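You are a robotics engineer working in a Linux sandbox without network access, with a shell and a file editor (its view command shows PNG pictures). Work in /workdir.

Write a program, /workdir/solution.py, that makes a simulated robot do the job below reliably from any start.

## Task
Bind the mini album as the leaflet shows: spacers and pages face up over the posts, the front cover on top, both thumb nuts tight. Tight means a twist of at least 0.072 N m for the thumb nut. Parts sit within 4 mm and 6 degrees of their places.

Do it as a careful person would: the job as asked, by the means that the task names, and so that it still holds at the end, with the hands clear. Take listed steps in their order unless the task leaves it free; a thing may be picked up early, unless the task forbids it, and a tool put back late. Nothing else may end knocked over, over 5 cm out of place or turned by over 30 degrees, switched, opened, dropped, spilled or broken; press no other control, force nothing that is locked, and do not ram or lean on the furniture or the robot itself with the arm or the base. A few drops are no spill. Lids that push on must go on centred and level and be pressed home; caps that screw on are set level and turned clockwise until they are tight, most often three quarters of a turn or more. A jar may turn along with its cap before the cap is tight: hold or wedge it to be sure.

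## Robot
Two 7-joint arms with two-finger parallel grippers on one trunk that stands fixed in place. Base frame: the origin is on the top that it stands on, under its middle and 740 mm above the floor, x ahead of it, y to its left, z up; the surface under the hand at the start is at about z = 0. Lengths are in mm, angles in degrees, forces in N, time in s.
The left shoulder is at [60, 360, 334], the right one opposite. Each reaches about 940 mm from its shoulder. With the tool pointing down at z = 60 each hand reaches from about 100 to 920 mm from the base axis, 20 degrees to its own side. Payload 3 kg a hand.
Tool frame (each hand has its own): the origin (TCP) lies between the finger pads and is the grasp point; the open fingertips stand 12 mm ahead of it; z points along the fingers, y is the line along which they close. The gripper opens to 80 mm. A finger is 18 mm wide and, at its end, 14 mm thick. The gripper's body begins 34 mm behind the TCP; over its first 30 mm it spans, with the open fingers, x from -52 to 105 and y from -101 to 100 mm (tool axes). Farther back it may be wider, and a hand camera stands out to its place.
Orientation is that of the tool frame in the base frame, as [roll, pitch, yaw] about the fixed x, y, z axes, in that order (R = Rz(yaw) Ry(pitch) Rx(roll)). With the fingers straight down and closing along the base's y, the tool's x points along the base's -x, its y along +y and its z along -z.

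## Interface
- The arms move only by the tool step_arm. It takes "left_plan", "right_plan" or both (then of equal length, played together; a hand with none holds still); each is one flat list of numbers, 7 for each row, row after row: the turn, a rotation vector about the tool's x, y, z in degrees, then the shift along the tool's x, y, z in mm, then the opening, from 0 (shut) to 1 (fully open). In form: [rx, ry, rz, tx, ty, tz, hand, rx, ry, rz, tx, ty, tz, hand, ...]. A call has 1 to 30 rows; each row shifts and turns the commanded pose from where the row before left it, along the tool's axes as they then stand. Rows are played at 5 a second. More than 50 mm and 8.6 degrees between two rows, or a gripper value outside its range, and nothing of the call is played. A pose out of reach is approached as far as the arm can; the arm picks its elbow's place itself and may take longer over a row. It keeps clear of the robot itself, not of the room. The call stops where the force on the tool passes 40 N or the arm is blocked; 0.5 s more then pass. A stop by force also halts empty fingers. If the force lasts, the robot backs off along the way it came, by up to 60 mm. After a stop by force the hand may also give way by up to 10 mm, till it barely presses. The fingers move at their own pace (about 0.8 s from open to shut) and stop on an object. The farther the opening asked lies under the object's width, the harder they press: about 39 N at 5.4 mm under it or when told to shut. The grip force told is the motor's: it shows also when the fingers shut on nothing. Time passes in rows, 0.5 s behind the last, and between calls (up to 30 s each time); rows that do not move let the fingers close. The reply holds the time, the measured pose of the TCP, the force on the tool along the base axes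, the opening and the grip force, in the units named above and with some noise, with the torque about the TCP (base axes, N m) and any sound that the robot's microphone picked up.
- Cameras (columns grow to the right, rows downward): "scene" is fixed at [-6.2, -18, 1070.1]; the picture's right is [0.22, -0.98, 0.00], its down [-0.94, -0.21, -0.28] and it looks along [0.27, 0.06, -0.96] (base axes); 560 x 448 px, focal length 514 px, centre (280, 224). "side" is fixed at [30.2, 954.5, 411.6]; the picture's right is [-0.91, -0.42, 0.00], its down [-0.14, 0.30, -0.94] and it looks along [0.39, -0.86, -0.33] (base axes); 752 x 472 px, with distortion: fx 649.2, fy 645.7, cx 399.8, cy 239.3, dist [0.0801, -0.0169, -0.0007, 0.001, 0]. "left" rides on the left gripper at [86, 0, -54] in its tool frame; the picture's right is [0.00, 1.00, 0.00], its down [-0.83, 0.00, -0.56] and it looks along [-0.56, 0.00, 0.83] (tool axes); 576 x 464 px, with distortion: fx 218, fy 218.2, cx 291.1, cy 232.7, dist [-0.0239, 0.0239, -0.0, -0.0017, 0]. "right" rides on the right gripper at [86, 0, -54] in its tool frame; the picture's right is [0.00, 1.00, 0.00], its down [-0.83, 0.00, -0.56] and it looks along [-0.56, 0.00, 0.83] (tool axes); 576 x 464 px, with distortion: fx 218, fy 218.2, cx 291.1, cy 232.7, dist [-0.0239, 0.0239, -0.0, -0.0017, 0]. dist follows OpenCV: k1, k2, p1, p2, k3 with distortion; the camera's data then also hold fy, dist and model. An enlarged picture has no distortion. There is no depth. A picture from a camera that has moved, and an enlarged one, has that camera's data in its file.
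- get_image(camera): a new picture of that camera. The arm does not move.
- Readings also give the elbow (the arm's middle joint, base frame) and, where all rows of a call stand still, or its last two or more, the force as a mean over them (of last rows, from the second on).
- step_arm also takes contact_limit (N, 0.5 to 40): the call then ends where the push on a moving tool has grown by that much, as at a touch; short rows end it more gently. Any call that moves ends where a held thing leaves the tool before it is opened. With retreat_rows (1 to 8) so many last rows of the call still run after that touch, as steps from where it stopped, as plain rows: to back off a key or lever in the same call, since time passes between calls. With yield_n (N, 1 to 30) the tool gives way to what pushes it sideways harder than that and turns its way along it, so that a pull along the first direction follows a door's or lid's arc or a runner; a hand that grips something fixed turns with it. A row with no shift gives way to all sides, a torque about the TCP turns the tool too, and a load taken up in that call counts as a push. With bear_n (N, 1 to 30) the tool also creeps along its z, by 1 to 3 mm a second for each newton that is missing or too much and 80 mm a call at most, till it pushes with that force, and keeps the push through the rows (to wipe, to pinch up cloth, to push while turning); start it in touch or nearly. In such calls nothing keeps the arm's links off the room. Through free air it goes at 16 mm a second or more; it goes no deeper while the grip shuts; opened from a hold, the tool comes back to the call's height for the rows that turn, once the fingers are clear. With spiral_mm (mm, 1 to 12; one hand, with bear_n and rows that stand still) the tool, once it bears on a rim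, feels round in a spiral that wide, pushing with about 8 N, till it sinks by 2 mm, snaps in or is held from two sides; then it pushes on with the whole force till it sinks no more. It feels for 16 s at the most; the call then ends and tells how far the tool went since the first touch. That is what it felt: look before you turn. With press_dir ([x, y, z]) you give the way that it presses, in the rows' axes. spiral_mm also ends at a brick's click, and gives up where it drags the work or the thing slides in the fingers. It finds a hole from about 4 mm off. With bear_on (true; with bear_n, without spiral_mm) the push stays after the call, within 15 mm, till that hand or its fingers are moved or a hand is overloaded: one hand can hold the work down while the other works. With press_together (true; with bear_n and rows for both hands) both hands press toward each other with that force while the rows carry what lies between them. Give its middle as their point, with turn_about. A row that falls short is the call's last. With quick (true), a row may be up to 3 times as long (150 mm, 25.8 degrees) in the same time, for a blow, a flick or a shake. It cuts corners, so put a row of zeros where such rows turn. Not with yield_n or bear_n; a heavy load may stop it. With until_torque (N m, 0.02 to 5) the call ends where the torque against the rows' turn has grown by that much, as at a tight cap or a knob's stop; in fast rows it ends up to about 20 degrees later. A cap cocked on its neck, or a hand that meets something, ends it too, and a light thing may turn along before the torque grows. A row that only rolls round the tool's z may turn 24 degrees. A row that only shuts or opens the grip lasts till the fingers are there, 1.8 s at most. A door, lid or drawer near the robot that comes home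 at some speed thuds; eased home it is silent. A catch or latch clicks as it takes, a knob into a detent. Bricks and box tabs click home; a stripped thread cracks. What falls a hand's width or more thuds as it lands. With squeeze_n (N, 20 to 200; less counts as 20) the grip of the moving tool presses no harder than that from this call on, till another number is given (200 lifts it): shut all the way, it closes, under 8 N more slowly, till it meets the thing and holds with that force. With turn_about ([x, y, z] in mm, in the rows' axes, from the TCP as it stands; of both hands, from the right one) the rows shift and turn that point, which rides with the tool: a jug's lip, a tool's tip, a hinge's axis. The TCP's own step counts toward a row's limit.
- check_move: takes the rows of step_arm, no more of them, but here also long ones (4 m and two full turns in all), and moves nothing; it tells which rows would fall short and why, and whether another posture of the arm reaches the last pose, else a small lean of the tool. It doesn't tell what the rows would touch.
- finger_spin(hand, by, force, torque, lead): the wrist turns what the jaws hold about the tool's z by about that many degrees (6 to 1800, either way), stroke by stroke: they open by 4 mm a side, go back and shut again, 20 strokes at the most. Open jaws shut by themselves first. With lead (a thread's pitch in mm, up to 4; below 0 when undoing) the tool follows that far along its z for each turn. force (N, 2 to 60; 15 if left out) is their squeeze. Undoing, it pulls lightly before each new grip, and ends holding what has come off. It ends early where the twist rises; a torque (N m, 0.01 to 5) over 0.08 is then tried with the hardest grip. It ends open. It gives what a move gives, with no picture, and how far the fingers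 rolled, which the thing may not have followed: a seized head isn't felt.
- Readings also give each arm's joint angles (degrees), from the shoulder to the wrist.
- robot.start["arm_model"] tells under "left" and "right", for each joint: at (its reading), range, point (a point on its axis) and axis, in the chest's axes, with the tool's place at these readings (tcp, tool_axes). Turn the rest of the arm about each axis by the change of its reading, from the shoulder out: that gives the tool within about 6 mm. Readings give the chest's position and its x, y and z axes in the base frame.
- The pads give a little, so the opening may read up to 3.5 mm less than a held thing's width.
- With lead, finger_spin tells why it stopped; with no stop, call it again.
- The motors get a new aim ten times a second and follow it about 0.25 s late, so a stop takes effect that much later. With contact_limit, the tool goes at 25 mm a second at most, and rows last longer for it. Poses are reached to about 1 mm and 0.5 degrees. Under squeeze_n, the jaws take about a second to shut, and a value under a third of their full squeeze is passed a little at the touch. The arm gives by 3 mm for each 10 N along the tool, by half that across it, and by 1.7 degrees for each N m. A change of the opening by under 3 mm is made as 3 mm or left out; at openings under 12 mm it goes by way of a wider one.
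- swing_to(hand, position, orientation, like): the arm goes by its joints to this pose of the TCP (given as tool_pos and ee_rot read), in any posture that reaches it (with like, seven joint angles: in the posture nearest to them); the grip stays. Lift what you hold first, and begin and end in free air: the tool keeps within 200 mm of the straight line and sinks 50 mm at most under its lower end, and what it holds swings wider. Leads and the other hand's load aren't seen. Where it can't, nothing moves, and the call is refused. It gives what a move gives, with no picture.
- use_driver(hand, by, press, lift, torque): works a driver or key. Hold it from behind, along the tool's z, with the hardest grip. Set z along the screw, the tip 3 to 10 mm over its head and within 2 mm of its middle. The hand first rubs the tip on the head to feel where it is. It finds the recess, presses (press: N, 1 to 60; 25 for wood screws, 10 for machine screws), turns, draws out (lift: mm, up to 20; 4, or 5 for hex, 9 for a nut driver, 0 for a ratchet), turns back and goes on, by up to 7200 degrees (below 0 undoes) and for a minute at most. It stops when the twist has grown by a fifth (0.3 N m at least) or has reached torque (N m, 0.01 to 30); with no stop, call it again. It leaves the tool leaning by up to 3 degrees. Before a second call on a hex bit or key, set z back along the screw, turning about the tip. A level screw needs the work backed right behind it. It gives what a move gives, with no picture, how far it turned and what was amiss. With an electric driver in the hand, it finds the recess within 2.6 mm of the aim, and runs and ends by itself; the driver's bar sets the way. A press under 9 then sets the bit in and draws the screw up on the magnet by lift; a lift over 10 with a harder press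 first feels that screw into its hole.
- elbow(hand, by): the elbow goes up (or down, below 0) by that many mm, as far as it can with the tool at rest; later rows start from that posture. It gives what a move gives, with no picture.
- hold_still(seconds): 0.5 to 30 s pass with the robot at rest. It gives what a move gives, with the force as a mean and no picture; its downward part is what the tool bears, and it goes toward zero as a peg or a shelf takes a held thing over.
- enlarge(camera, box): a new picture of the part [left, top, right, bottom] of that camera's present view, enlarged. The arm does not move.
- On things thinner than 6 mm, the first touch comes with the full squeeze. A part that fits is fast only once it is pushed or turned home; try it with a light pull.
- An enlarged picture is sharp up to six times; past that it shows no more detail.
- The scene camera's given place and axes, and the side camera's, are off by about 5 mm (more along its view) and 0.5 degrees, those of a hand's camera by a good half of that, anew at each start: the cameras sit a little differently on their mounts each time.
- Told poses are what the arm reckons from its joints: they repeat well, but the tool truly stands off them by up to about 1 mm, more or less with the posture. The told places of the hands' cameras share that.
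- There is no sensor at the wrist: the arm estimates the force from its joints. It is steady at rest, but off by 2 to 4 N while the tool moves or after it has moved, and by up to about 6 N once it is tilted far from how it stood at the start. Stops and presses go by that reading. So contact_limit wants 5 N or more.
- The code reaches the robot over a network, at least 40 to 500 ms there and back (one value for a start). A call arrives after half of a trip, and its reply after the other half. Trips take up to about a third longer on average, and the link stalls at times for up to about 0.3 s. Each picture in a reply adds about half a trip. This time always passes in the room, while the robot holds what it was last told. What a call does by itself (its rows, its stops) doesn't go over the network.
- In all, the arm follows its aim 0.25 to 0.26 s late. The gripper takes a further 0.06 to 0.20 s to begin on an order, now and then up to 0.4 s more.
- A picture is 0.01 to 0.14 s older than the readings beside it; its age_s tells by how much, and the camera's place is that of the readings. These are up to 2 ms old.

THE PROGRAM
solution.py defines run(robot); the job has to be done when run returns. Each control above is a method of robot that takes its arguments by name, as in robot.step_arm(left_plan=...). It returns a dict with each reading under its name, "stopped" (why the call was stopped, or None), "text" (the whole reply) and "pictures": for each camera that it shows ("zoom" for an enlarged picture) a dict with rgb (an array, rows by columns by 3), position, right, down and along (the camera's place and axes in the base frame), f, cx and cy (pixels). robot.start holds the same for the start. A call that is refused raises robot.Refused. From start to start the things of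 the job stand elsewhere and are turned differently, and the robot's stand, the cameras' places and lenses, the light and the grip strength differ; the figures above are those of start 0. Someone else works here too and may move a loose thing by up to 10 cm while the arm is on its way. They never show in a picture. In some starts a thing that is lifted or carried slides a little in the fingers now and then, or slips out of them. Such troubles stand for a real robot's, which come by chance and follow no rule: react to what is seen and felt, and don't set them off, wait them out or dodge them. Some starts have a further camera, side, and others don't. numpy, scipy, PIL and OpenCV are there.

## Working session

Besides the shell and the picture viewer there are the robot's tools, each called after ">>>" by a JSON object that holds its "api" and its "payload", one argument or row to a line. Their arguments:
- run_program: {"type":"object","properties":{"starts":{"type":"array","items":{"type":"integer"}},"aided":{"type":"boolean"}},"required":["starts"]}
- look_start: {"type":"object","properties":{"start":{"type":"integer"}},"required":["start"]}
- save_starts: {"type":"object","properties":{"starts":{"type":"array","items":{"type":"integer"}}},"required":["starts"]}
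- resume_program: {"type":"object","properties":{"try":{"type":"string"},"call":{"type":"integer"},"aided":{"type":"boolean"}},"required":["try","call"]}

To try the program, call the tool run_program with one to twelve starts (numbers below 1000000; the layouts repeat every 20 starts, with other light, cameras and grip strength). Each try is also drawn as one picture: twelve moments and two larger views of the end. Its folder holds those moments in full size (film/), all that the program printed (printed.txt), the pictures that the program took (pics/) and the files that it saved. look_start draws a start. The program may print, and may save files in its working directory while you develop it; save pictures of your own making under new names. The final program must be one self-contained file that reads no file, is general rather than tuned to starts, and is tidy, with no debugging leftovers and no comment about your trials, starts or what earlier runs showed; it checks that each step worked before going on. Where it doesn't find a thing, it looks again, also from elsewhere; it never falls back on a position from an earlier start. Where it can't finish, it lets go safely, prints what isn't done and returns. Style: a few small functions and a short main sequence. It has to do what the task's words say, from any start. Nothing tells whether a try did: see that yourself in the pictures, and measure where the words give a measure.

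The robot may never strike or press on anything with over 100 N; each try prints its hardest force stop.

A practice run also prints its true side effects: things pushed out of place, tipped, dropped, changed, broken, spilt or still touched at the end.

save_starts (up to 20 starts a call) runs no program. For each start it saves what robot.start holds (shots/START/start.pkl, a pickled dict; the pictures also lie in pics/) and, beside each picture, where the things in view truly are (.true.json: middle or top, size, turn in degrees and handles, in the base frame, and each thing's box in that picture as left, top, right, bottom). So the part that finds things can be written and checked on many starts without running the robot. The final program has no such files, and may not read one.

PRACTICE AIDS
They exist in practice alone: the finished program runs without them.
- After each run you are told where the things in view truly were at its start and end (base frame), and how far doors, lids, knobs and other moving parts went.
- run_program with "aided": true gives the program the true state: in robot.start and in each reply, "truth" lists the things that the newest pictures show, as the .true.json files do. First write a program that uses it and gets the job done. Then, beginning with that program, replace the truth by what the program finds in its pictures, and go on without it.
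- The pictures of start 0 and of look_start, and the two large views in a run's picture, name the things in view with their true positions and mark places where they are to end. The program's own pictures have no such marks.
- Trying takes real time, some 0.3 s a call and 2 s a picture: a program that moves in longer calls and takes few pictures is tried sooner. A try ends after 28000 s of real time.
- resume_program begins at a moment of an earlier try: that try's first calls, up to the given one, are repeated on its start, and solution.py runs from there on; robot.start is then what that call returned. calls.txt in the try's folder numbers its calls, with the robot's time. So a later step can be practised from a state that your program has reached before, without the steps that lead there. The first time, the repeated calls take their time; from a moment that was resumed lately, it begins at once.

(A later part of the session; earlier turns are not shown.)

```bash
cd /workdir && cat dev.py ctl.py job.py main.py
```

```text
import time as _t  #dev
_LOG = []  #dev
def note(*a):  #dev
    def f(x):  #dev
        if isinstance(x, np.ndarray) and x.shape == (4, 4): return '[%.1f %.1f %.1f y%.1f t%.1f]' % (*x[:3, 3], yaw_of(x), tilt_of(x))  #dev
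        if isinstance(x, (float, np.floating)): return '%.2f' % x  #dev
        if isinstance(x, np.ndarray): return str(np.round(x, 2).tolist())  #dev
        return str(x)  #dev
    if not _LOG: _LOG.append(open('log.txt', 'w'))  #dev
    print(*map(f, a), file=_LOG[0], flush=True)  #dev


# ---------------------------------------------------------------- moving

TIP = 12.0
CAMERA = frame([86, 0, -54], np.array([[0, -0.827, -0.562], [1, 0, 0], [0, -0.562, 0.827]]))


def tool(position, heading, pitch=0.0):
    """A downward tool pose, its camera toward `heading` and raised by `pitch`."""
    return level(*position, heading) @ nudge([0, 0, 0, 180, 0, 0]) @ nudge([0, 0, 0, 0, pitch, 0])


def heading_of(T):
    return np.degrees(np.arctan2(T[0, 1], -T[1, 1]))


def raised(T, by):
    return level(0, 0, by, 0) @ T


class Link:
    """The robot and its newest readings."""

    def __init__(self, robot):
        self.robot, self.state = robot, robot.start
        self.n = 0  #dev

    def call(self, control, **arguments):
        reply = getattr(self.robot, control)(**arguments)
        if "left_tool_pos" in reply:
            self.state = reply
        self.n += 1  #dev
        h = 'left' if 'left_plan' in arguments or arguments.get('hand') == 'left' or arguments.get('camera') == 'left' else 'right'  #dev
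        extra = [l for l in reply['text'].split('\n') if not l.startswith(('left_', 'right_', 'chest', 'time')) and 'joints allow' not in l and 'of its own' not in l]  #dev
        note('#%d' % self.n, control, h, {k: v for k, v in arguments.items() if k not in ('left_plan', 'right_plan', 'hand', 'camera', 'box', 'like', 'position', 'orientation')} or '', *([reply[h + k] for k in ('_tool_pos', '_force', '_width', '_finger_force')] + [reply[h + '_ft_torque'][2], [round(a) for a in reply[h + '_joint angles']]] if 'time' in reply and control not in ('enlarge', 'get_image') else []), *extra)  #dev
        if 'truth' in reply and reply['pictures']: self.truth = reply['truth']  #dev
        for p in reply['pictures'].values(): cv2.imwrite('c%03d.jpg' % self.n, p['rgb'][:, :, ::-1], [1, 95]); __import__('pickle').dump({k: v for k, v in p.items() if k != 'rgb'}, open('c%03d.pkl' % self.n, 'wb'))  #dev
        return reply


class Hand:
    def __init__(self, link, name):
        self.link, self.name, self.side = link, name, 1 if name == "left" else -1
        self.aim, self.opening, self.fix = self.pose, min(1.0, self["width"] / 80), np.eye(4)

    def __getitem__(self, reading):
        return self.link.state[self.name + "_" + reading]

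    @property
    def pose(self):
        return frame(self["tool_pos"], Rotation.from_euler("xyz", self["ee_rot"], degrees=True).as_matrix())

    def bearing(self, T):
        return np.degrees(np.arctan2(T[1, 3] - 360 * self.side, T[0, 3] - 60))

    def wrist_at(self, T):
        """The last joint's angle in a usual posture at this pose."""
        return wrap(self.side * (heading_of(T) - 180 - self.bearing(T)) + 45) - 45

    def rows(self, goal, step, turn=None):
        """Rows along a straight line, turning the way round that the wrist allows."""
        start = self.aim
        if turn is None:
            turn = wrap(heading_of(goal) - heading_of(start))
            wrist = self["joint angles"][6] + self.side * (turn - wrap(self.bearing(goal) - self.bearing(start)))
            turn += 360 * self.side * round((self.wrist_at(goal) - wrist) / 360) * (abs(turn) > 20)
        lean = Rotation.from_matrix((level(0, 0, 0, turn) @ start)[:3, :3].T @ goal[:3, :3]).as_rotvec(degrees=True)
        shift = goal[:3, 3] - start[:3, 3]
        count = int(max(1, np.ceil(np.linalg.norm(shift) / step), np.ceil((abs(turn) + np.linalg.norm(lean)) / 8)))
        rows, last = [], start
        for s in np.arange(1, count + 1) / count:
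            now = level(0, 0, 0, s * turn) @ start @ nudge([0, 0, 0, *(s * lean)])
            now[:3, 3] = start[:3, 3] + s * shift
            row = np.linalg.inv(last) @ now
            rows.append([*Rotation.from_matrix(row[:3, :3]).as_rotvec(degrees=True), *row[:3, 3], self.opening])
            last = now
        return rows

    def play(self, rows, **options):
        for i in range(0, len(rows), 30):
            plan = {self.name + "_plan": [float(x) for row in rows[i:i + 30] for x in row]}
            if self.link.call("step_arm", **plan, **options)["stopped"]:
                return False
        return True

    def move(self, goal, step=40.0, width=None, turn=None, **options):
        """Moves the tool in a straight line; tells whether it got there."""
        self.opening = self.opening if width is None else width / 80
        there = self.play(self.rows(goal, step, turn), **options)
        miss = np.linalg.inv(goal) @ self.pose
        there = there and np.linalg.norm(miss[:3, 3]) < 4 and np.trace(miss[:3, :3]) > 2.997
        self.aim = goal if there else self.pose
        if not there: note('   MISSED', self.name, goal[:3, 3], heading_of(goal))  #dev
        return there

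    def settle(self, goal, step=10.0):
        """Moves to a pose and takes out what the joints' friction leaves."""
        there = self.move(goal, step)
        for _ in range(3):
            miss = goal[:3, 3] - self.pose[:3, 3]
            if not there or (np.hypot(*miss[:2]) < 0.35 and abs(miss[2]) < 0.6):
                break
            self.move(frame(0.8 * miss) @ self.aim)
        return there

    def grip(self, width, squeeze=25):
        self.opening = width / 80
        self.play([[0] * 6 + [self.opening]], squeeze_n=squeeze)

    def travel(self, goal, height, width=None):
        """Up to a safe height, across and down."""
        for T in (self.aim, goal):
            over = raised(T, max(0.0, height - T[2, 3]))
            if not np.allclose(over, self.aim, atol=1.0):
                self.move(over, width=width if T is goal else None)
        return np.allclose(goal, self.aim) or self.move(goal, width=width)

    def look(self, pose=None, half=(0, 0), margin=0.0):
        """A picture of the hand's camera, enlarged on a part if one is given."""
        if pose is None:
            return View(self.link.call("get_image", camera=self.name)["pictures"][self.name], self.fix)
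        lens = View(self.link.robot.start["pictures"][self.name])
        corners = [[x * (half[0] + margin), y * (half[1] + margin), 0] for x in (-1, 1) for y in (-1, 1)]
        px = lens.project(apply(pose, corners), self.pose @ CAMERA @ self.fix)
        size = np.array(lens.rgb.shape[1::-1])
        low = np.clip(px.min(0), 0, size - 100)
        box = [int(b) for b in (*low, *np.clip(px.max(0), low + 80, size))]
        return View(self.link.call("enlarge", camera=self.name, box=box)["pictures"]["zoom"], self.fix)


# ---------------------------------------------------------------- the job

LAYERS = ("spacer", "pink", "spacer", "yellow", "spacer", "green", "spacer", "blue", "spacer", "front")
REST_Z = dict(back=3, front=17, spacer=17, nut=18, pink=16, yellow=16, green=16, blue=16)
HALF = dict(spacer=(9, 29), nut=(8, 8))
SPACER_PITCH = 35.0


def half_of(kind):
    return HALF.get(kind, (HALF_LENGTH, HALF_WIDTH))


class Job:
    def __init__(self, robot):
        self.link = Link(robot)
        self.left, self.right = Hand(self.link, "left"), Hand(self.link, "right")
        self.places = {}
        self.stack = ["back"]
        self.album = None

    def park(self, hand):
        position = [420, 500, 300] if hand is self.left else [350, -470, 300]
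        goal = tool(position, 180)
        if not np.allclose(goal, hand.aim):
            hand.travel(goal, 120)

    def use(self, hand):
        self.park(self.right if hand is self.left else self.left)
        return hand

    def survey(self):
        for hand in (self.left, self.right):
            hand.move(frame([min(0, 420 - hand.aim[0, 3]), 0, max(0, 280 - hand.aim[2, 3])]) @ hand.aim, width=80)
        for hand, y, kinds in ((self.left, 340, ("pink", "green", "blue", "back")), (self.right, -200, ("spacer", "nut", "yellow", "front", "back"))):
            hand.move(tool([420, y, 230], 180, 34))
            view = hand.look(level(330, y - 30 * hand.side, 10, 0), (190, 290))
            for kind in kinds:
                found = spot(view, kind, level(330, y - 30 * hand.side, REST_Z[kind], 0), 300, cell=1.5, count=dict(spacer=5, nut=2).get(kind, 1))
                note('survey', kind, *[x for f in found for x in f])  #dev
                if kind not in self.places or found[0][0] > self.places[kind][0][0]:
                    self.places[kind] = found
        self.places = {k: [p for s, p in v] for k, v in self.places.items()}
        self.places["spacer"].sort(key=lambda T: -T[1, 3])

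    def calibrate(self, hand):
        sightings, back = [], self.places["back"][0]
        for turn, pitch in ((0, 30), (60, 0), (120, 0)):
            hand.travel(tool([*back[:2, 3], 80], 180 - hand.side * turn, pitch), 80)
            view = hand.look(back, half_of("back"), 15)
            back = locate(view, "back", level(*back[:2, 3], 3, yaw_of(back)), 25, 16, (0, -7, 7))
            sightings.append((view, back))
            hand.fix, misfit = camera_fix(sightings, 3)
            back = hand.pose @ np.linalg.inv(hand.pose) @ view.told @ hand.fix @ np.linalg.inv(view.pose) @ back
        note('fix', hand.name, hand.fix[:3, 3], misfit, back)  #dev
        __import__('pickle').dump(hand.fix, open('fix_%s.pkl' % hand.name, 'wb'))  #dev
        self.places["back"] = [back]
        self.album = level(*back[:2, 3], 0, yaw_of(back))

    def square_album(self, hand):
        goal = level(*self.album[:2, 3], 0, -90)
        options = []
        for heading in (0, 180):
            hold = tool([SPINE, 0, 28], heading)
            start, end = hand.wrist_at(self.album @ hold), hand.wrist_at(goal @ hold)
            options.append((max(abs(start + 45), abs(end + 45)) + 0.2 * abs(start - end), heading))
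        hold = tool([SPINE, 0, 28], min(options)[1])
        hand.travel(raised(self.album @ hold, 50), 80, width=66)
        view = hand.look(raised(self.album, 3), half_of("back"), 15)
        back = locate(view, "back", raised(self.album, 3), 25, 16)
        self.album = level(*back[:2, 3], 0, yaw_of(back))
        hand.move(raised(self.album @ hold, 30))
        hand.move(self.album @ hold, 10)
        hand.grip(0)
        hand.move(raised(hand.aim, 3))
        hand.move(raised(goal @ hold, 3), 15)
        hand.move(goal @ hold, 2)
        hand.grip(62)
        hand.move(raised(hand.aim, 45))
        self.album = goal

    def top_height(self):
        return sum(THICKNESS[k] for k in self.stack)

    def grasp_of(self, kind, part):
        if kind == "spacer":
            heading = min((90, -90), key=lambda h: abs(wrap(yaw_of(part) + h - 180)))
            return tool([0, 0, -3 - 2.5 + 15], heading, SPACER_PITCH)
        return tool([0, 0, -THICKNESS[kind] - 3 + TIP], 180)

    def pick(self, kind):
        hand = self.use(self.right if kind == "spacer" else self.left)
        part = self.places[kind].pop(0)
        grasp = self.grasp_of(kind, part)
        hand.travel(raised(part @ grasp, 40), 90, width=36 if kind == "spacer" else 76)
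        view = hand.look(part, half_of(kind), 15)
        part = locate(view, kind, part, 20, 16, level_only=True)
        grasp = self.grasp_of(kind, part)
        hand.move(raised(part @ grasp, 12))
        hand.settle(part @ grasp, 5)
        hand.grip(0)
        held = np.linalg.inv(hand.pose) @ part
        hand.move(raised(hand.aim, 45), 15)
        return hand, held

    def in_hand(self, hand, kind, held):
        view = hand.look(hand.pose @ held, half_of(kind), 10)
        part = locate(view, kind, hand.pose @ held, 10, 12)
        now = None if part is None else np.linalg.inv(hand.pose) @ part
        if now is not None: note('  in hand change', np.linalg.inv(held) @ now)  #dev
        return now

    def seat_of(self, kind, height):
        return level(SPINE if kind == "spacer" else 0, 0, height + THICKNESS[kind], 0)

    def see_posts(self, hand):
        top = self.stack[-1]
        seat = self.seat_of(top, self.top_height() - THICKNESS[top])
        view = hand.look(self.album @ (seat if top != "spacer" else level(SPINE, 0, 30, 0)), half_of(top), 15)
        part = locate(view, top, self.album @ seat, 15, 12, level_only=True)
        album = part @ np.linalg.inv(seat)
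        posts, agree = fit(view, album @ level(SPINE, 0, 0, 0), post_edges(view, album, self.top_height()) - [SPINE, 0, 0, 0, 0, 0, 0], [1, 1, 0.01, 0.01, 0.01, 2], (1.5, 1, 0.7))
        note('  posts', agree, np.linalg.inv(album @ level(SPINE, 0, 0, 0)) @ posts, 'album', album)  #dev
        self.album = posts @ level(-SPINE, 0, 0, 0)

    def thread(self, hand, kind, held):
        if kind == "spacer" and abs(wrap(yaw_of(hand.aim @ held) - yaw_of(self.album))) > 90:
            held = held @ level(0, 0, 0, 180)
        def over(height, back=0.0):
            return self.album @ level(back, 0, 0, 0) @ self.seat_of(kind, height) @ np.linalg.inv(held)
        hand.travel(over(POST_TOP + 25, -32 if kind == "spacer" else 35), 70)
        self.see_posts(hand)
        hand.move(over(POST_TOP + 4))
        held = self.in_hand(hand, kind, held)
        hand.settle(over(POST_TOP + 2.5))
        hand.move(raised(hand.aim, -7.5), 2)
        self.in_hand(hand, kind, held)
        hand.move(over(self.top_height() + (4 if kind == "spacer" else 2)), 5, contact_limit=8)
        hand.grip(30 if kind == "spacer" else 70)
        hand.move(raised(hand.aim, 55), 20)
        self.stack.append(kind)
        self.see_posts(hand)


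def run(robot):
    job = Job(robot)
    job.survey()
    job.calibrate(job.use(job.left))
    job.calibrate(job.use(job.right))
    job.square_album(job.right)
    for kind in LAYERS[:7]:
        note('=====', kind)
        job.thread(*(lambda h, held: (h, kind, held))(*job.pick(kind)))
    job.park(job.left); job.park(job.right)
```

```bash
cd /workdir && cat runs/007_start0/log.txt | cut -c1-220 | tail -120; ls runs/007_start0 | tail -20
```

```text
   locate pink 0 score 0.85 agree 0.80 [359.8 106.2 8.4 y-89.1 t0.0]
  posts 0.54 [-0.1 0.1 -0.0 y-0.2 t0.0] album [359.8 106.2 0.4 y-89.1 t0.0]
#98 step_arm right  [358.5, 155.3, 54.1] [-0.9, 1.4, 1.2] 17.10 22.90 0.04 [38, 45, 17, 97, 17, 62, 40]
#99 enlarge right 
   locate spacer 0 score 0.74 agree 0.90 [358.2 155.8 45.4 y-89.2 t1.1]
  in hand change [-0.6 -0.2 0.7 y-0.1 t0.8]
#100 step_arm right  [359.4, 154.6, 52.5] [-0.7, 2.5, 1.5] 17.10 22.20 0.14 [38, 45, 17, 96, 16, 64, 41]
#101 step_arm right  [359.3, 154.9, 50.8] [-1.0, 2.3, 1.8] 17.10 22.50 0.13 [38, 46, 17, 96, 16, 64, 41]
#102 step_arm right  [359.5, 154.9, 42.9] [-0.8, 1.8, 1.4] 17.10 22.80 0.14 [38, 47, 17, 96, 16, 63, 41]
#103 enlarge right 
   locate spacer 0 score 0.76 agree 0.86 [360.3 155.5 32.8 y-89.1 t1.0]
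  in hand change [-0.2 1.2 -1.3 y0.0 t1.1]
#104 step_arm right {'contact_limit': 8} [359.5, 154.9, 24.7] [-1.0, 2.5, 1.2] 17.10 22.30 0.18 [38, 49, 16, 95, 16, 62, 40]
#105 step_arm right {'squeeze_n': 25} [359.5, 154.9, 24.6] [-0.8, 2.5, 1.1] 30.30 0.10 0.18 [38, 49, 16, 95, 16, 62, 40]
#106 step_arm right  [359.7, 154.5, 79.5] [0.6, 1.1, 0.9] 30.30 0.00 0.04 [38, 42, 17, 97, 17, 66, 42]
#107 enlarge right 
   locate spacer 0 score 0.87 agree 0.81 [359.0 155.6 11.8 y-89.1 t0.0]
  posts 0.96 [0.2 0.4 -0.0 y0.2 t0.0] album [359.8 106.6 0.8 y-89.1 t0.0]
===== yellow
#108 step_arm right  [359.4, 154.7, 120.2] [-0.5, 1.0, -0.6] 30.30 0.00 0.10 [37, 38, 18, 98, 17, 69, 43]
#109 step_arm right  [349.9, -470.8, 298.6] [-1.4, 1.4, -0.2] 30.30 0.00 0.06 [-2, -44, -18, 162, -14, 62, -10]
#110 step_arm left  [333.7, -160.7, 89.1] [2.3, -0.9, -2.3] 75.90 0.00 -0.04 [24, 36, 39, 117, -36, 39, 6]
#111 step_arm left  [334.3, -161.4, 61.6] [0.8, 2.3, -1.9] 75.90 0.10 -0.03 [26, 39, 36, 116, -38, 37, 7]
#112 enlarge left 
   locate yellow 0 score 0.88 agree 0.96 [329.2 -157.4 16.3 y-79.7 t0.0]
#113 step_arm left  [329.3, -157.3, 34.2] [2.3, 1.8, -1.0] 75.90 0.10 -0.02 [28, 42, 33, 116, -41, 34, 9]
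#114 step_arm left  [329.5, -156.9, 22.3] [1.7, -0.1, 1.1] 75.90 0.10 0.04 [29, 43, 32, 115, -42, 34, 10]
#115 step_arm left  [329.6, -158.1, 23.3] [1.1, 0.7, 0.9] 75.90 0.10 -0.04 [29, 43, 32, 115, -41, 34, 10]
#116 step_arm left  [328.6, -157.2, 23.4] [3.0, 0.9, -0.6] 75.90 0.10 -0.04 [29, 43, 32, 115, -41, 34, 10]
#117 step_arm left  [329.5, -156.9, 23.2] [2.8, 0.8, -0.8] 75.90 0.00 -0.05 [29, 43, 32, 115, -41, 34, 10]
#118 step_arm left {'squeeze_n': 25} [329.5, -156.9, 23.1] [2.8, 0.8, -0.8] 57.00 23.30 -0.06 [29, 43, 32, 115, -41, 34, 10]
#119 step_arm left  [328.9, -156.7, 67.2] [3.2, 0.0, -0.4] 57.00 22.80 -0.14 [26, 38, 36, 117, -37, 37, 8]
#120 step_arm left  [360.9, 72.6, 69.9] [1.2, 0.0, -0.6] 57.00 22.50 -0.03 [-5, 18, 41, 150, -37, 20, -18]
#121 enlarge left 
   locate spacer 0 score 0.76 agree 0.88 [358.0 153.5 10.5 y-88.5 t0.0]
  posts 0.90 [0.0 0.9 0.0 y0.2 t0.0] album [359.3 104.5 -0.6 y-88.5 t0.0]
#122 step_arm left  [360.0, 105.6, 47.3] [1.2, -1.0, -1.6] 57.00 22.10 -0.08 [-3, 19, 34, 153, -45, 15, -15]
#123 enlarge left 
   locate yellow 0 score 0.61 agree 0.93 [359.2 104.5 40.8 y-87.7 t0.0]
  in hand change [0.6 -0.5 0.3 y0.7 t0.1]
#124 step_arm left  [361.5, 105.6, 45.5] [1.6, -0.1, -0.9] 57.00 22.30 0.04 [-3, 20, 33, 152, -45, 15, -15]
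#125 step_arm left  [361.4, 105.6, 46.7] [1.3, -0.1, -1.8] 57.00 22.40 -0.01 [-3, 20, 34, 152, -45, 16, -16]
#126 step_arm left  [360.1, 106.0, 39.2] [1.0, 0.6, -1.1] 57.00 22.70 0.12 [-1, 21, 31, 152, -48, 15, -13]
#127 enlarge left 
   locate yellow 0 score 0.52 agree 0.89 [359.4 105.3 32.4 y-88.2 t0.0]
  in hand change [-0.4 0.2 -0.3 y-0.1 t0.0]
#128 step_arm left {'contact_limit': 8} [360.8, 106.4, 34.0] [0.5, 1.0, -1.4] 57.00 23.20 0.00 [0, 22, 29, 151, -49, 14, -12] stopped in row 3 (left hand): the force on the tool changed by as much as was asked; the comma
   MISSED left [361.14, 105.58, 20.93] 91.29
#129 step_arm left {'squeeze_n': 25} [360.5, 106.3, 33.8] [0.1, 1.4, -1.3] 69.90 0.00 0.00 [1, 22, 29, 151, -49, 14, -12]
#130 step_arm left  [360.3, 106.7, 88.4] [2.2, 0.1, -3.3] 69.90 0.10 -0.18 [-15, 10, 50, 156, -26, 19, -30]
#131 enlarge left 
   locate yellow 0 score 0.82 agree 0.92 [359.1 105.2 13.3 y-88.1 t0.0]
  posts 0.88 [0.2 0.5 0.0 y-0.8 t0.0] album [359.1 105.2 0.3 y-88.1 t0.0]
===== spacer
#132 step_arm left  [360.9, 106.6, 119.4] [1.5, -1.0, -1.2] 69.90 0.10 -0.15 [-24, 0, 64, 158, 0, 22, -48]
#133 step_arm left  [420.8, 500.9, 298.5] [1.4, -0.2, -3.2] 69.90 0.10 -0.02 [-52, -30, 29, 150, 17, 58, -35]
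#134 step_arm right  [242.3, -218.7, 89.5] [-2.6, 2.2, -0.3] 36.30 0.00 0.19 [28, -1, 3, 164, 15, 52, 8]
#135 step_arm right  [242.9, -218.9, 65.8] [-0.7, 0.5, 1.3] 36.30 0.10 0.11 [28, 5, 4, 163, 16, 47, 6]
#136 enlarge right 
   locate spacer 0 score 0.90 agree 0.96 [238.9 -212.7 16.9 y-80.3 t0.0]
#137 step_arm right  [238.8, -213.3, 37.8] [-0.1, 2.9, 0.6] 36.30 0.10 0.25 [28, 11, 5, 162, 19, 42, 5]
#138 step_arm right  [238.3, -214.0, 25.6] [-0.9, 0.1, 1.7] 36.30 0.00 0.10 [28, 14, 5, 162, 19, 39, 5]
#139 step_arm right  [239.0, -212.8, 26.8] [-0.9, 0.0, 1.5] 36.30 0.10 0.07 [28, 14, 5, 161, 19, 39, 5]
#140 step_arm right {'squeeze_n': 25} [238.9, -212.9, 26.6] [-0.9, 0.1, 1.7] 17.10 22.70 0.07 [28, 14, 5, 161, 19, 39, 5]
#141 step_arm right  [238.0, -212.9, 71.2] [-0.6, 1.7, -1.3] 17.10 23.00 0.17 [28, 3, 5, 164, 17, 48, 7]
#142 step_arm right  [356.0, 185.4, 74.7] [0.2, 0.2, 1.4] 17.10 22.20 0.04 [44, 46, 12, 91, 21, 68, 41]
#143 enlarge right 
   locate yellow 0 score 0.80 agree 0.77 [359.8 106.8 13.7 y-88.9 t0.0]
  posts 0.54 [-0.1 -0.1 0.0 y-0.2 t0.0] album [359.8 106.8 0.7 y-88.9 t0.0]
#144 step_arm right  [357.1, 155.6, 53.8] [0.4, 1.0, 0.6] 17.10 21.80 0.20 [43, 44, 12, 97, 21, 64, 38]
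#145 enlarge right 
   locate spacer 0 score 0.77 agree 0.86 [357.3 156.0 42.2 y-88.9 t2.5]
  in hand change [-0.2 0.2 -1.9 y-0.2 t2.6]
#146 step_arm right  [357.6, 154.9, 54.5] [-1.0, 1.9, 0.4] 17.10 22.20 0.11 [42, 45, 12, 96, 22, 66, 37]
#147 step_arm right  [358.3, 155.4, 54.4] [-2.4, 2.0, 0.0] 17.10 21.80 0.09 [42, 45, 12, 95, 22, 66, 37]
#148 step_arm right  [359.2, 155.4, 54.3] [-2.2, 1.6, -0.1] 17.10 21.80 0.02 [42, 45, 12, 95, 22, 66, 37]
#149 step_arm right  [359.4, 155.5, 46.6] [-0.5, 2.3, 1.2] 17.10 22.10 0.15 [42, 46, 12, 95, 22, 66, 37]
#150 enlarge right 
   locate spacer 0 score 0.76 agree 0.80 [359.6 156.3 34.3 y-88.8 t1.4]
  in hand change [-0.3 0.4 -0.7 y0.0 t1.5]
#151 step_arm right {'contact_limit': 8} [358.6, 155.2, 42.9] [-0.1, 0.6, 1.6] 17.10 22.00 0.11 [42, 47, 12, 95, 22, 66, 37] stopped in row 3 (right hand): the force on the tool changed by as much as was asked; the comma
   MISSED right [359.11, 155.42, 32.32] -178.99
#152 step_arm right {'squeeze_n': 25} [358.6, 155.2, 42.8] [-0.3, 1.2, 0.2] 30.00 0.20 0.12 [42, 47, 12, 95, 22, 66, 37]
#153 step_arm right  [358.7, 155.1, 98.0] [0.0, 0.7, -0.2] 30.00 0.00 0.12 [41, 40, 13, 97, 22, 70, 38]
#154 enlarge right 
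   locate spacer 0 score 0.74 agree 0.93 [358.0 155.9 32.2 y-89.0 t0.0]
  posts 0.74 [0.1 -0.3 -0.0 y-0.3 t0.0] album [358.9 106.9 16.2 y-89.0 t0.0]
===== green
#155 step_arm right  [358.9, 155.2, 119.8] [0.8, 0.7, -0.2] 30.00 0.10 0.16 [40, 38, 13, 97, 22, 72, 39]
#156 step_arm right  [350.2, -469.6, 301.8] [-0.6, 1.8, -0.9] 30.00 0.00 0.13 [0, -45, -21, 161, -16, 63, -7]
#157 step_arm left  [456.1, 422.8, 88.4] [2.5, -0.4, -0.6] 75.90 0.10 -0.04 [-39, 8, 27, 155, -12, 18, -85]
#158 step_arm left  [455.8, 423.1, 61.2] [2.2, 0.7, -1.4] 75.90 0.10 0.01 [-38, 14, 24, 154, -23, 15, -77]
#159 enlarge left 
   locate green 0 score 0.94 agree 0.87 [455.7 423.6 16.2 y-84.1 t0.0]
#160 step_arm left  [455.9, 422.7, 33.4] [0.4, 0.9, 0.2] 75.90 0.00 -0.01 [-33, 20, 17, 152, -31, 11, -71]
#161 step_arm left  [455.5, 422.8, 21.1] [1.1, -0.1, -0.8] 75.90 0.00 0.04 [-30, 22, 14, 151, -33, 9, -69]
#162 step_arm left  [455.6, 423.8, 23.2] [1.7, -1.4, -1.9] 75.90 0.00 -0.07 [-31, 22, 14, 151, -33, 10, -69]
#163 step_arm left {'squeeze_n': 25} [456.0, 423.9, 22.9] [1.4, -0.8, -2.4] 57.00 22.30 -0.08 [-31, 22, 14, 151, -33, 10, -69]
#164 step_arm left  [455.4, 424.1, 68.5] [0.3, -1.7, -2.1] 57.00 22.40 -0.12 [-40, 13, 26, 154, -21, 15, -78]
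#165 step_arm left  [356.2, 72.8, 86.1] [1.8, -0.2, -1.9] 57.00 23.10 -0.02 [-1, 12, 40, 153, -23, 20, -30]
#166 enlarge left 
   locate spacer 0 score 0.73 agree 0.92 [356.5 154.3 31.8 y-88.1 t0.0]
  posts 0.44 [-0.0 0.1 -0.0 y0.6 t0.0] album [358.1 105.3 15.8 y-88.1 t0.0]
#167 step_arm left  [356.6, 105.8, 64.3] [2.6, 0.8, -1.3] 57.00 22.40 0.01 [0, 14, 34, 156, -29, 15, -27]
#168 enlarge left 
   locate green 0 score 0.68 agree 0.92 [355.7 105.2 57.7 y-88.0 t0.4]
  in hand change [0.2 -0.6 0.1 y-0.0 t0.2]
#169 step_arm left  [357.6, 106.3, 62.1] [1.9, -0.8, -0.8] 57.00 21.90 0.06 [0, 14, 33, 155, -30, 15, -26]
#170 step_arm left  [359.1, 105.7, 63.7] [1.5, 0.2, -0.9] 57.00 22.80 -0.02 [0, 14, 34, 155, -30, 15, -27]
#171 step_arm left  [359.1, 105.6, 63.6] [1.4, 0.2, -0.8] 57.00 22.80 -0.02 [0, 14, 34, 155, -30, 15, -27]
#172 step_arm left  [359.6, 106.3, 63.7] [1.4, -1.7, -0.7] 57.00 22.00 -0.04 [0, 14, 33, 155, -30, 15, -27]
#173 step_arm left  [359.3, 106.0, 56.4] [2.5, -1.2, -1.3] 57.00 22.00 -0.02 [2, 16, 31, 154, -32, 14, -25]
#174 enlarge left 
   locate green 0 score 0.67 agree 0.94 [358.6 105.5 49.6 y-88.0 t0.6]
  in hand change [-0.0 0.2 -0.2 y-0.0 t0.2]
#175 step_arm left {'contact_limit': 8} [358.3, 105.8, 42.7] [2.3, -1.0, 3.1] 57.00 21.60 -0.05 [7, 18, 26, 153, -38, 13, -20]
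#176 step_arm left {'squeeze_n': 25} [358.4, 105.8, 42.5] [1.9, -1.8, -0.8] 69.90 0.00 -0.03 [7, 18, 26, 153, -38, 13, -20]
#177 step_arm left  [357.5, 106.5, 96.4] [1.7, -2.1, -3.9] 69.90 0.10 -0.27 [-8, 6, 45, 157, -13, 19, -39]
#178 enlarge left 
   locate green 0 score 0.58 agree 0.46 [354.6 108.7 33.4 y-88.9 t0.0]
c154.pkl
c159.jpg
c159.pkl
c166.jpg
c166.pkl
c168.jpg
c168.pkl
c174.jpg
c174.pkl
c178.jpg
c178.pkl
calls.txt
film
film.png
fix_left.pkl
fix_right.pkl
log.txt
pics
printed.txt
solution.py
```

```bash
cd /workdir && cat mont.py; python3 mont.py m 380 3 runs/007_start0/c150.jpg runs/007_start0/c154.jpg runs/007_start0/c166.jpg runs/007_start0/c174.jpg runs/007_start0/c178.jpg runs/007_start0/c131.jpg; head -100 runs/007_start0/log.txt | cut -c1-200 | grep -v '^#.*step_arm [a-z]*  ' ; cat runs/007_start0/printed.txt | tail
```

```text
import cv2,numpy as np,sys
# mont.py out h ncol files...
out,h,nc=sys.argv[1],int(sys.argv[2]),int(sys.argv[3])
ims=[]
for f in sys.argv[4:]:
    i=cv2.imread(f if f.endswith(('.png','.jpg')) else f+'.png')
    i=cv2.resize(i,(int(i.shape[1]*h/i.shape[0]),h),interpolation=cv2.INTER_AREA if h<i.shape[0] else cv2.INTER_CUBIC)
    cv2.putText(i,f.split('/')[-1][:-4] if f.endswith('.png') else f.split('/')[-1],(4,14),0,0.5,(0,255,255),1); ims.append(i)
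R=[np.hstack(ims[k:k+nc]) for k in range(0,len(ims),nc)]
W=max(r.shape[1] for r in R)
cv2.imwrite('/workdir/v/'+out+'.png',np.vstack([np.pad(r,((0,0),(0,W-r.shape[1]),(0,0))) for r in R]))
#4 enlarge left 
survey pink 1.00 [361.5 338.5 16.0 y-84.0 t0.0]
survey green 0.97 [456.0 424.0 16.0 y-84.0 t0.0]
survey blue 0.96 [255.0 376.0 16.0 y-84.0 t0.0]
survey back 0.95 [354.0 100.0 3.0 y172.0 t0.0]
#6 enlarge right 
survey spacer 0.99 [259.5 -315.5 17.0 y-80.0 t0.0] 0.99 [226.5 -119.0 17.0 y-80.0 t0.0] 0.99 [250.5 -266.0 17.0 y-80.0 t0.0] 0.99 [243.0 -218.0 17.0 y-80.0 t0.0] 0.99 [234.0 -168.5 17.0 y-80.0 t0.0]
survey nut 0.94 [355.5 -288.5 18.0 y0.0 t0.0] 0.93 [415.5 -279.5 18.0 y0.0 t0.0]
survey yellow 0.97 [334.5 -161.0 16.0 y-80.0 t0.0]
survey front 0.95 [435.0 -164.0 17.0 y-80.0 t0.0]
survey back 0.86 [366.0 98.5 3.0 y176.0 t0.0]
#9 enlarge left 
   locate back 0 score 0.95 agree 0.99 [355.6 103.7 8.4 y172.9 t0.4]
#11 enlarge left 
   locate back 0 score 0.99 agree 0.97 [357.1 105.7 2.3 y173.0 t0.6]
#13 enlarge left 
   locate back 0 score 0.90 agree 0.99 [357.4 103.8 3.0 y173.1 t0.3]
fix left [-0.33, 1.27, 5.19] 0.17 [357.6 104.0 3.2 y173.3 t0.4]
#17 enlarge right 
   locate back 0 score 1.00 agree 0.99 [360.2 100.1 3.7 y172.4 t0.3]
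#19 enlarge right 
   locate back 0 score 0.99 agree 0.98 [364.4 104.4 3.5 y172.4 t0.0]
#21 enlarge right 
   locate back 0 score 0.95 agree 0.99 [358.3 106.3 3.2 y172.5 t0.2]
fix right [6.05, -0.98, 0.01] 0.13 [358.5 106.2 3.4 y172.5 t0.2]
#24 enlarge right 
   locate back 0 score 1.00 agree 0.98 [358.5 106.9 3.0 y172.5 t0.2]
#27 step_arm right {'squeeze_n': 25} [407.2, 101.1, 28.2] [0.6, 0.6, 0.3] 44.40 22.10 0.20 [48, 35, 5, 119, -7, 26, 65]
#31 step_arm right {'squeeze_n': 25} [358.6, 155.6, 28.6] [-0.3, 1.6, 0.3] 62.40 0.10 0.06 [35, 40, 23, 114, -30, 31, -11]
===== spacer
#36 enlarge right 
   locate spacer 0 score 0.91 agree 0.95 [221.5 -114.1 17.0 y-80.4 t0.0]
#41 step_arm right {'squeeze_n': 25} [221.8, -114.1, 26.4] [-0.1, 1.4, -0.1] 17.10 22.50 -0.02 [22, 19, 24, 154, 20, 39, 18]
#44 enlarge right 
   locate back 0 score 0.89 agree 0.94 [360.1 106.1 3.9 y-89.0 t0.0]
  posts 0.58 [0.1 0.1 0.0 y0.1 t0.0] album [360.1 106.1 0.9 y-89.0 t0.0]
#46 enlarge right 
   locate spacer 0 score 0.77 agree 0.92 [359.3 155.4 45.6 y-88.9 t1.3]
  in hand change [-0.4 -0.5 0.3 y0.0 t1.1]
#52 enlarge right 
   locate spacer 0 score 0.78 agree 0.85 [359.6 154.8 36.4 y-89.0 t0.3]
  in hand change [-0.3 0.2 0.5 y-0.1 t0.4]
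#53 step_arm right {'contact_limit': 8} [360.4, 155.1, 20.2] [-0.1, -0.6, 1.1] 17.10 22.60 -0.06 [35, 51, 20, 94, 12, 62, 43]
#54 step_arm right {'squeeze_n': 25} [360.3, 155.0, 20.1] [-0.1, -0.3, 1.1] 30.30 0.10 -0.04 [35, 51, 20, 94, 12, 62, 43]
#56 enlarge right 
   locate spacer 0 score 0.84 agree 0.90 [359.8 155.2 5.8 y-89.0 t0.0]
  posts 0.96 [0.4 -0.0 0.0 y0.2 t0.0] album [360.7 106.2 -0.2 y-89.0 t0.0]
===== pink
#61 enlarge left 
   locate pink 0 score 0.91 agree 0.94 [363.4 339.3 16.2 y-84.1 t0.0]
#67 step_arm left {'squeeze_n': 25} [363.3, 339.7, 23.0] [1.0, 0.6, -0.4] 57.00 22.20 0.00 [4, 15, -4, 169, -14, -4, -70]
  File "solution.py", line 582, in run
    job.thread(*(lambda h, held: (h, kind, held))(*job.pick(kind)))
    ~~~~~~~~~~^^^^^^^^^^^^^^^^^^^^^^^^^^^^^^^^^^^^^^^^^^^^^^^^^^^^^
  File "solution.py", line 571, in thread
    self.see_posts(hand)
    ~~~~~~~~~~~~~~^^^^^^
  File "solution.py", line 550, in see_posts
    album = part @ np.linalg.inv(seat)
            ~~~~~^~~~~~~~~~~~~~~~~~~~~
ValueError: matmul: Input operand 0 does not have enough dimensions (has 0, gufunc core with signature (n?,k),(k,m?)->(n?,m?) requires 1)
```

View /workdir/v/m.png

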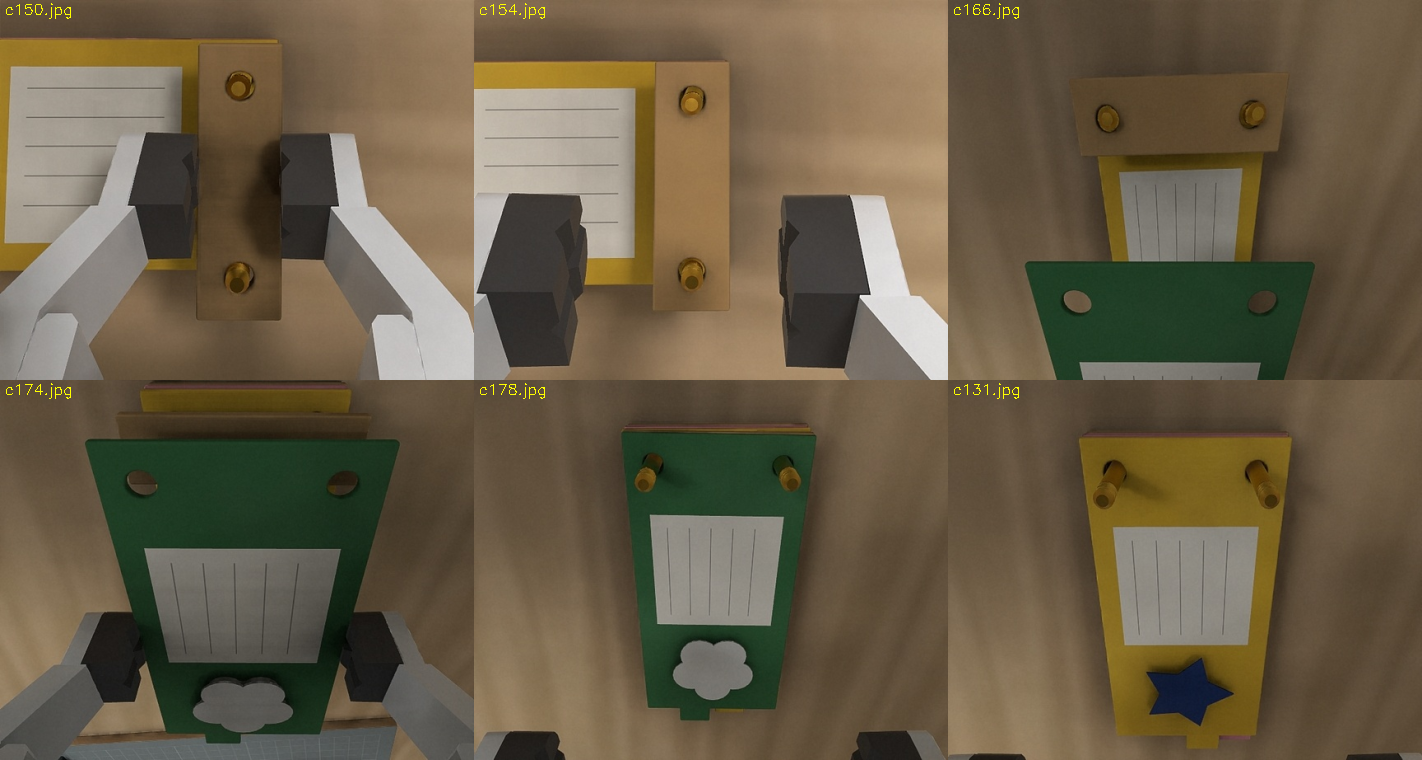

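```bash
cd /workdir && python3 - <<'E'
import cv2,numpy as np
ims=[]
for f,b in (('c131',(150,70,260,180)),('c131',(330,70,440,180)),('c154',(210,70,320,180)),('c154',(210,280,320,390)),('c150',(240,50,350,160)),('c150',(240,290,350,400)),('c166',(140,90,250,200)),('c166',(320,90,430,200))):
    i=cv2.imread('runs/007_start0/%s.jpg'%f)[b[1]:b[3],b[0]:b[2]]
    i=cv2.resize(i,None,fx=3.2,fy=3.2,interpolation=cv2.INTER_CUBIC); i=np.clip(i*1.6,0,255).astype(np.uint8); ims.append(i)
cv2.imwrite('v/m.png',np.vstack([np.hstack(ims[:4]),np.hstack(ims[4:])]))
E
sed -n 60,100p runs/007_start0/log.txt | cut -c1-200 >/dev/null; grep -n 'stopped' runs/007_start0/log.txt | cut -c1-400; ls runs; python3 - <<'E'
import json,glob
print(open(glob.glob('/workdir/shots/0/pics/*scene*.true.json')[0]).read()[:2500])
E
```

```text
184:#128 step_arm left {'contact_limit': 8} [360.8, 106.4, 34.0] [0.5, 1.0, -1.4] 57.00 23.20 0.00 [0, 22, 29, 151, -49, 14, -12] stopped in row 3 (left hand): the force on the tool changed by as much as was asked; the commanded pose now lies on the row's line, as far along as the tool got
218:#151 step_arm right {'contact_limit': 8} [358.6, 155.2, 42.9] [-0.1, 0.6, 1.6] 17.10 22.00 0.11 [42, 47, 12, 95, 22, 66, 37] stopped in row 3 (right hand): the force on the tool changed by as much as was asked; the commanded pose now lies on the row's line, as far along as the tool got
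002_start0
003_start0
004_start0
005_start0
006_start12
006_start14
006_start2
006_start3
006_start5
006_start8
007_start0
{"time_s": 0.0, "things": [{"name": "album back cover", "centre": [359.0, 105.0, 18.0], "size": [116.0, 58.0, 37.0], "yaw": 173.0, "tilt": 0, "foot_top_z": [0.0, 37.0], "box": [238, 160, 280, 218]}, {"name": "spacer strip", "centre": [221.0, -115.0, 16.0], "size": [18.0, 58.0, 3.0], "yaw": -80.0, "tilt": 0, "foot_top_z": [14.0, 17.0], "box": [343, 256, 352, 284]}, {"name": "pink album page", "centre": [365.0, 336.0, 17.0], "size": [124.0, 58.0, 5.0], "yaw": -85.0, "tilt": 0, "foot_top_z": [14.0, 19.0], "box": [126, 149, 187, 179]}, {"name": "spacer strip", "centre": [230.0, -164.0, 16.0], "size": [18.0, 58.0, 3.0], "yaw": -80.0, "tilt": 0, "foot_top_z": [14.0, 17.0], "box": [367, 257, 377, 285]}, {"name": "yellow album page", "centre": [331.0, -160.0, 17.0], "size": [124.0, 58.0, 5.0], "yaw": -80.0, "tilt": 0, "foot_top_z": [14.0, 19.0], "box": [349, 210, 407, 239]}, {"name": "spacer strip", "centre": [239.0, -213.0, 16.0], "size": [18.0, 58.0, 3.0], "yaw": -80.0, "tilt": 0, "foot_top_z": [14.0, 17.0], "box": [391, 257, 401, 286]}, {"name": "green album page", "centre": [457.0, 420.0, 17.0], "size": [124.0, 58.0, 5.0], "yaw": -85.0, "tilt": 0, "foot_top_z": [14.0, 19.0], "box": [102, 105, 159, 134]}, {"name": "spacer strip", "centre": [247.0, -262.0, 16.0], "size": [18.0, 58.0, 3.0], "yaw": -80.0, "tilt": 0, "foot_top_z": [14.0, 17.0], "box": [415, 258, 425, 286]}, {"name": "blue album page", "centre": [261.0, 372.0, 17.0], "size": [124.0, 58.0, 5.0], "yaw": -85.0, "tilt": 0, "foot_top_z": [14.0, 19.0], "box": [96, 189, 155, 221]}, {"name": "spacer strip", "centre": [256.0, -312.0, 16.0], "size": [18.0, 58.0, 3.0], "yaw": -80.0, "tilt": 0, "foot_top_z":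 [14.0, 17.0], "box": [439, 259, 450, 287]}, {"name": "album front cover", "centre": [432.0, -159.0, 16.0], "size": [116.0, 58.0, 3.0], "yaw": -80.0, "tilt": 0, "foot_top_z": [14.0, 17.0], "box": [358, 167, 412, 194]}, {"name": "thumb nut", "centre": [353.0, -284.0, 12.0], "size": [15.0, 15.0, 12.0], "yaw": 100.0, "tilt": 0, "foot_top_z": [6.0, 18.0], "box": [432, 223, 441, 231]}, {"name": "thumb nut", "centre": [412.0, -274.0, 12.0], "size": [15.0, 15.0, 12.0], "yaw": 100.0, "tilt": 0, "foot_top_z": [6.0, 18.0], "box": [431, 196, 440, 204]}, {"name": "mini album leaflet", "centre": [650.0, 108.0, 133.0], "size": [420.0, 193.0, 265.0], "yaw": -90.0, "tilt": 0, "foot_top_z": [0.0, 265.0], "box": [186, 0, 401, 128]}, {"name": "mini album parts board", "centre": [339.0, -206.0, 7.0], "size": [280.0, 300.0, 14.0
```

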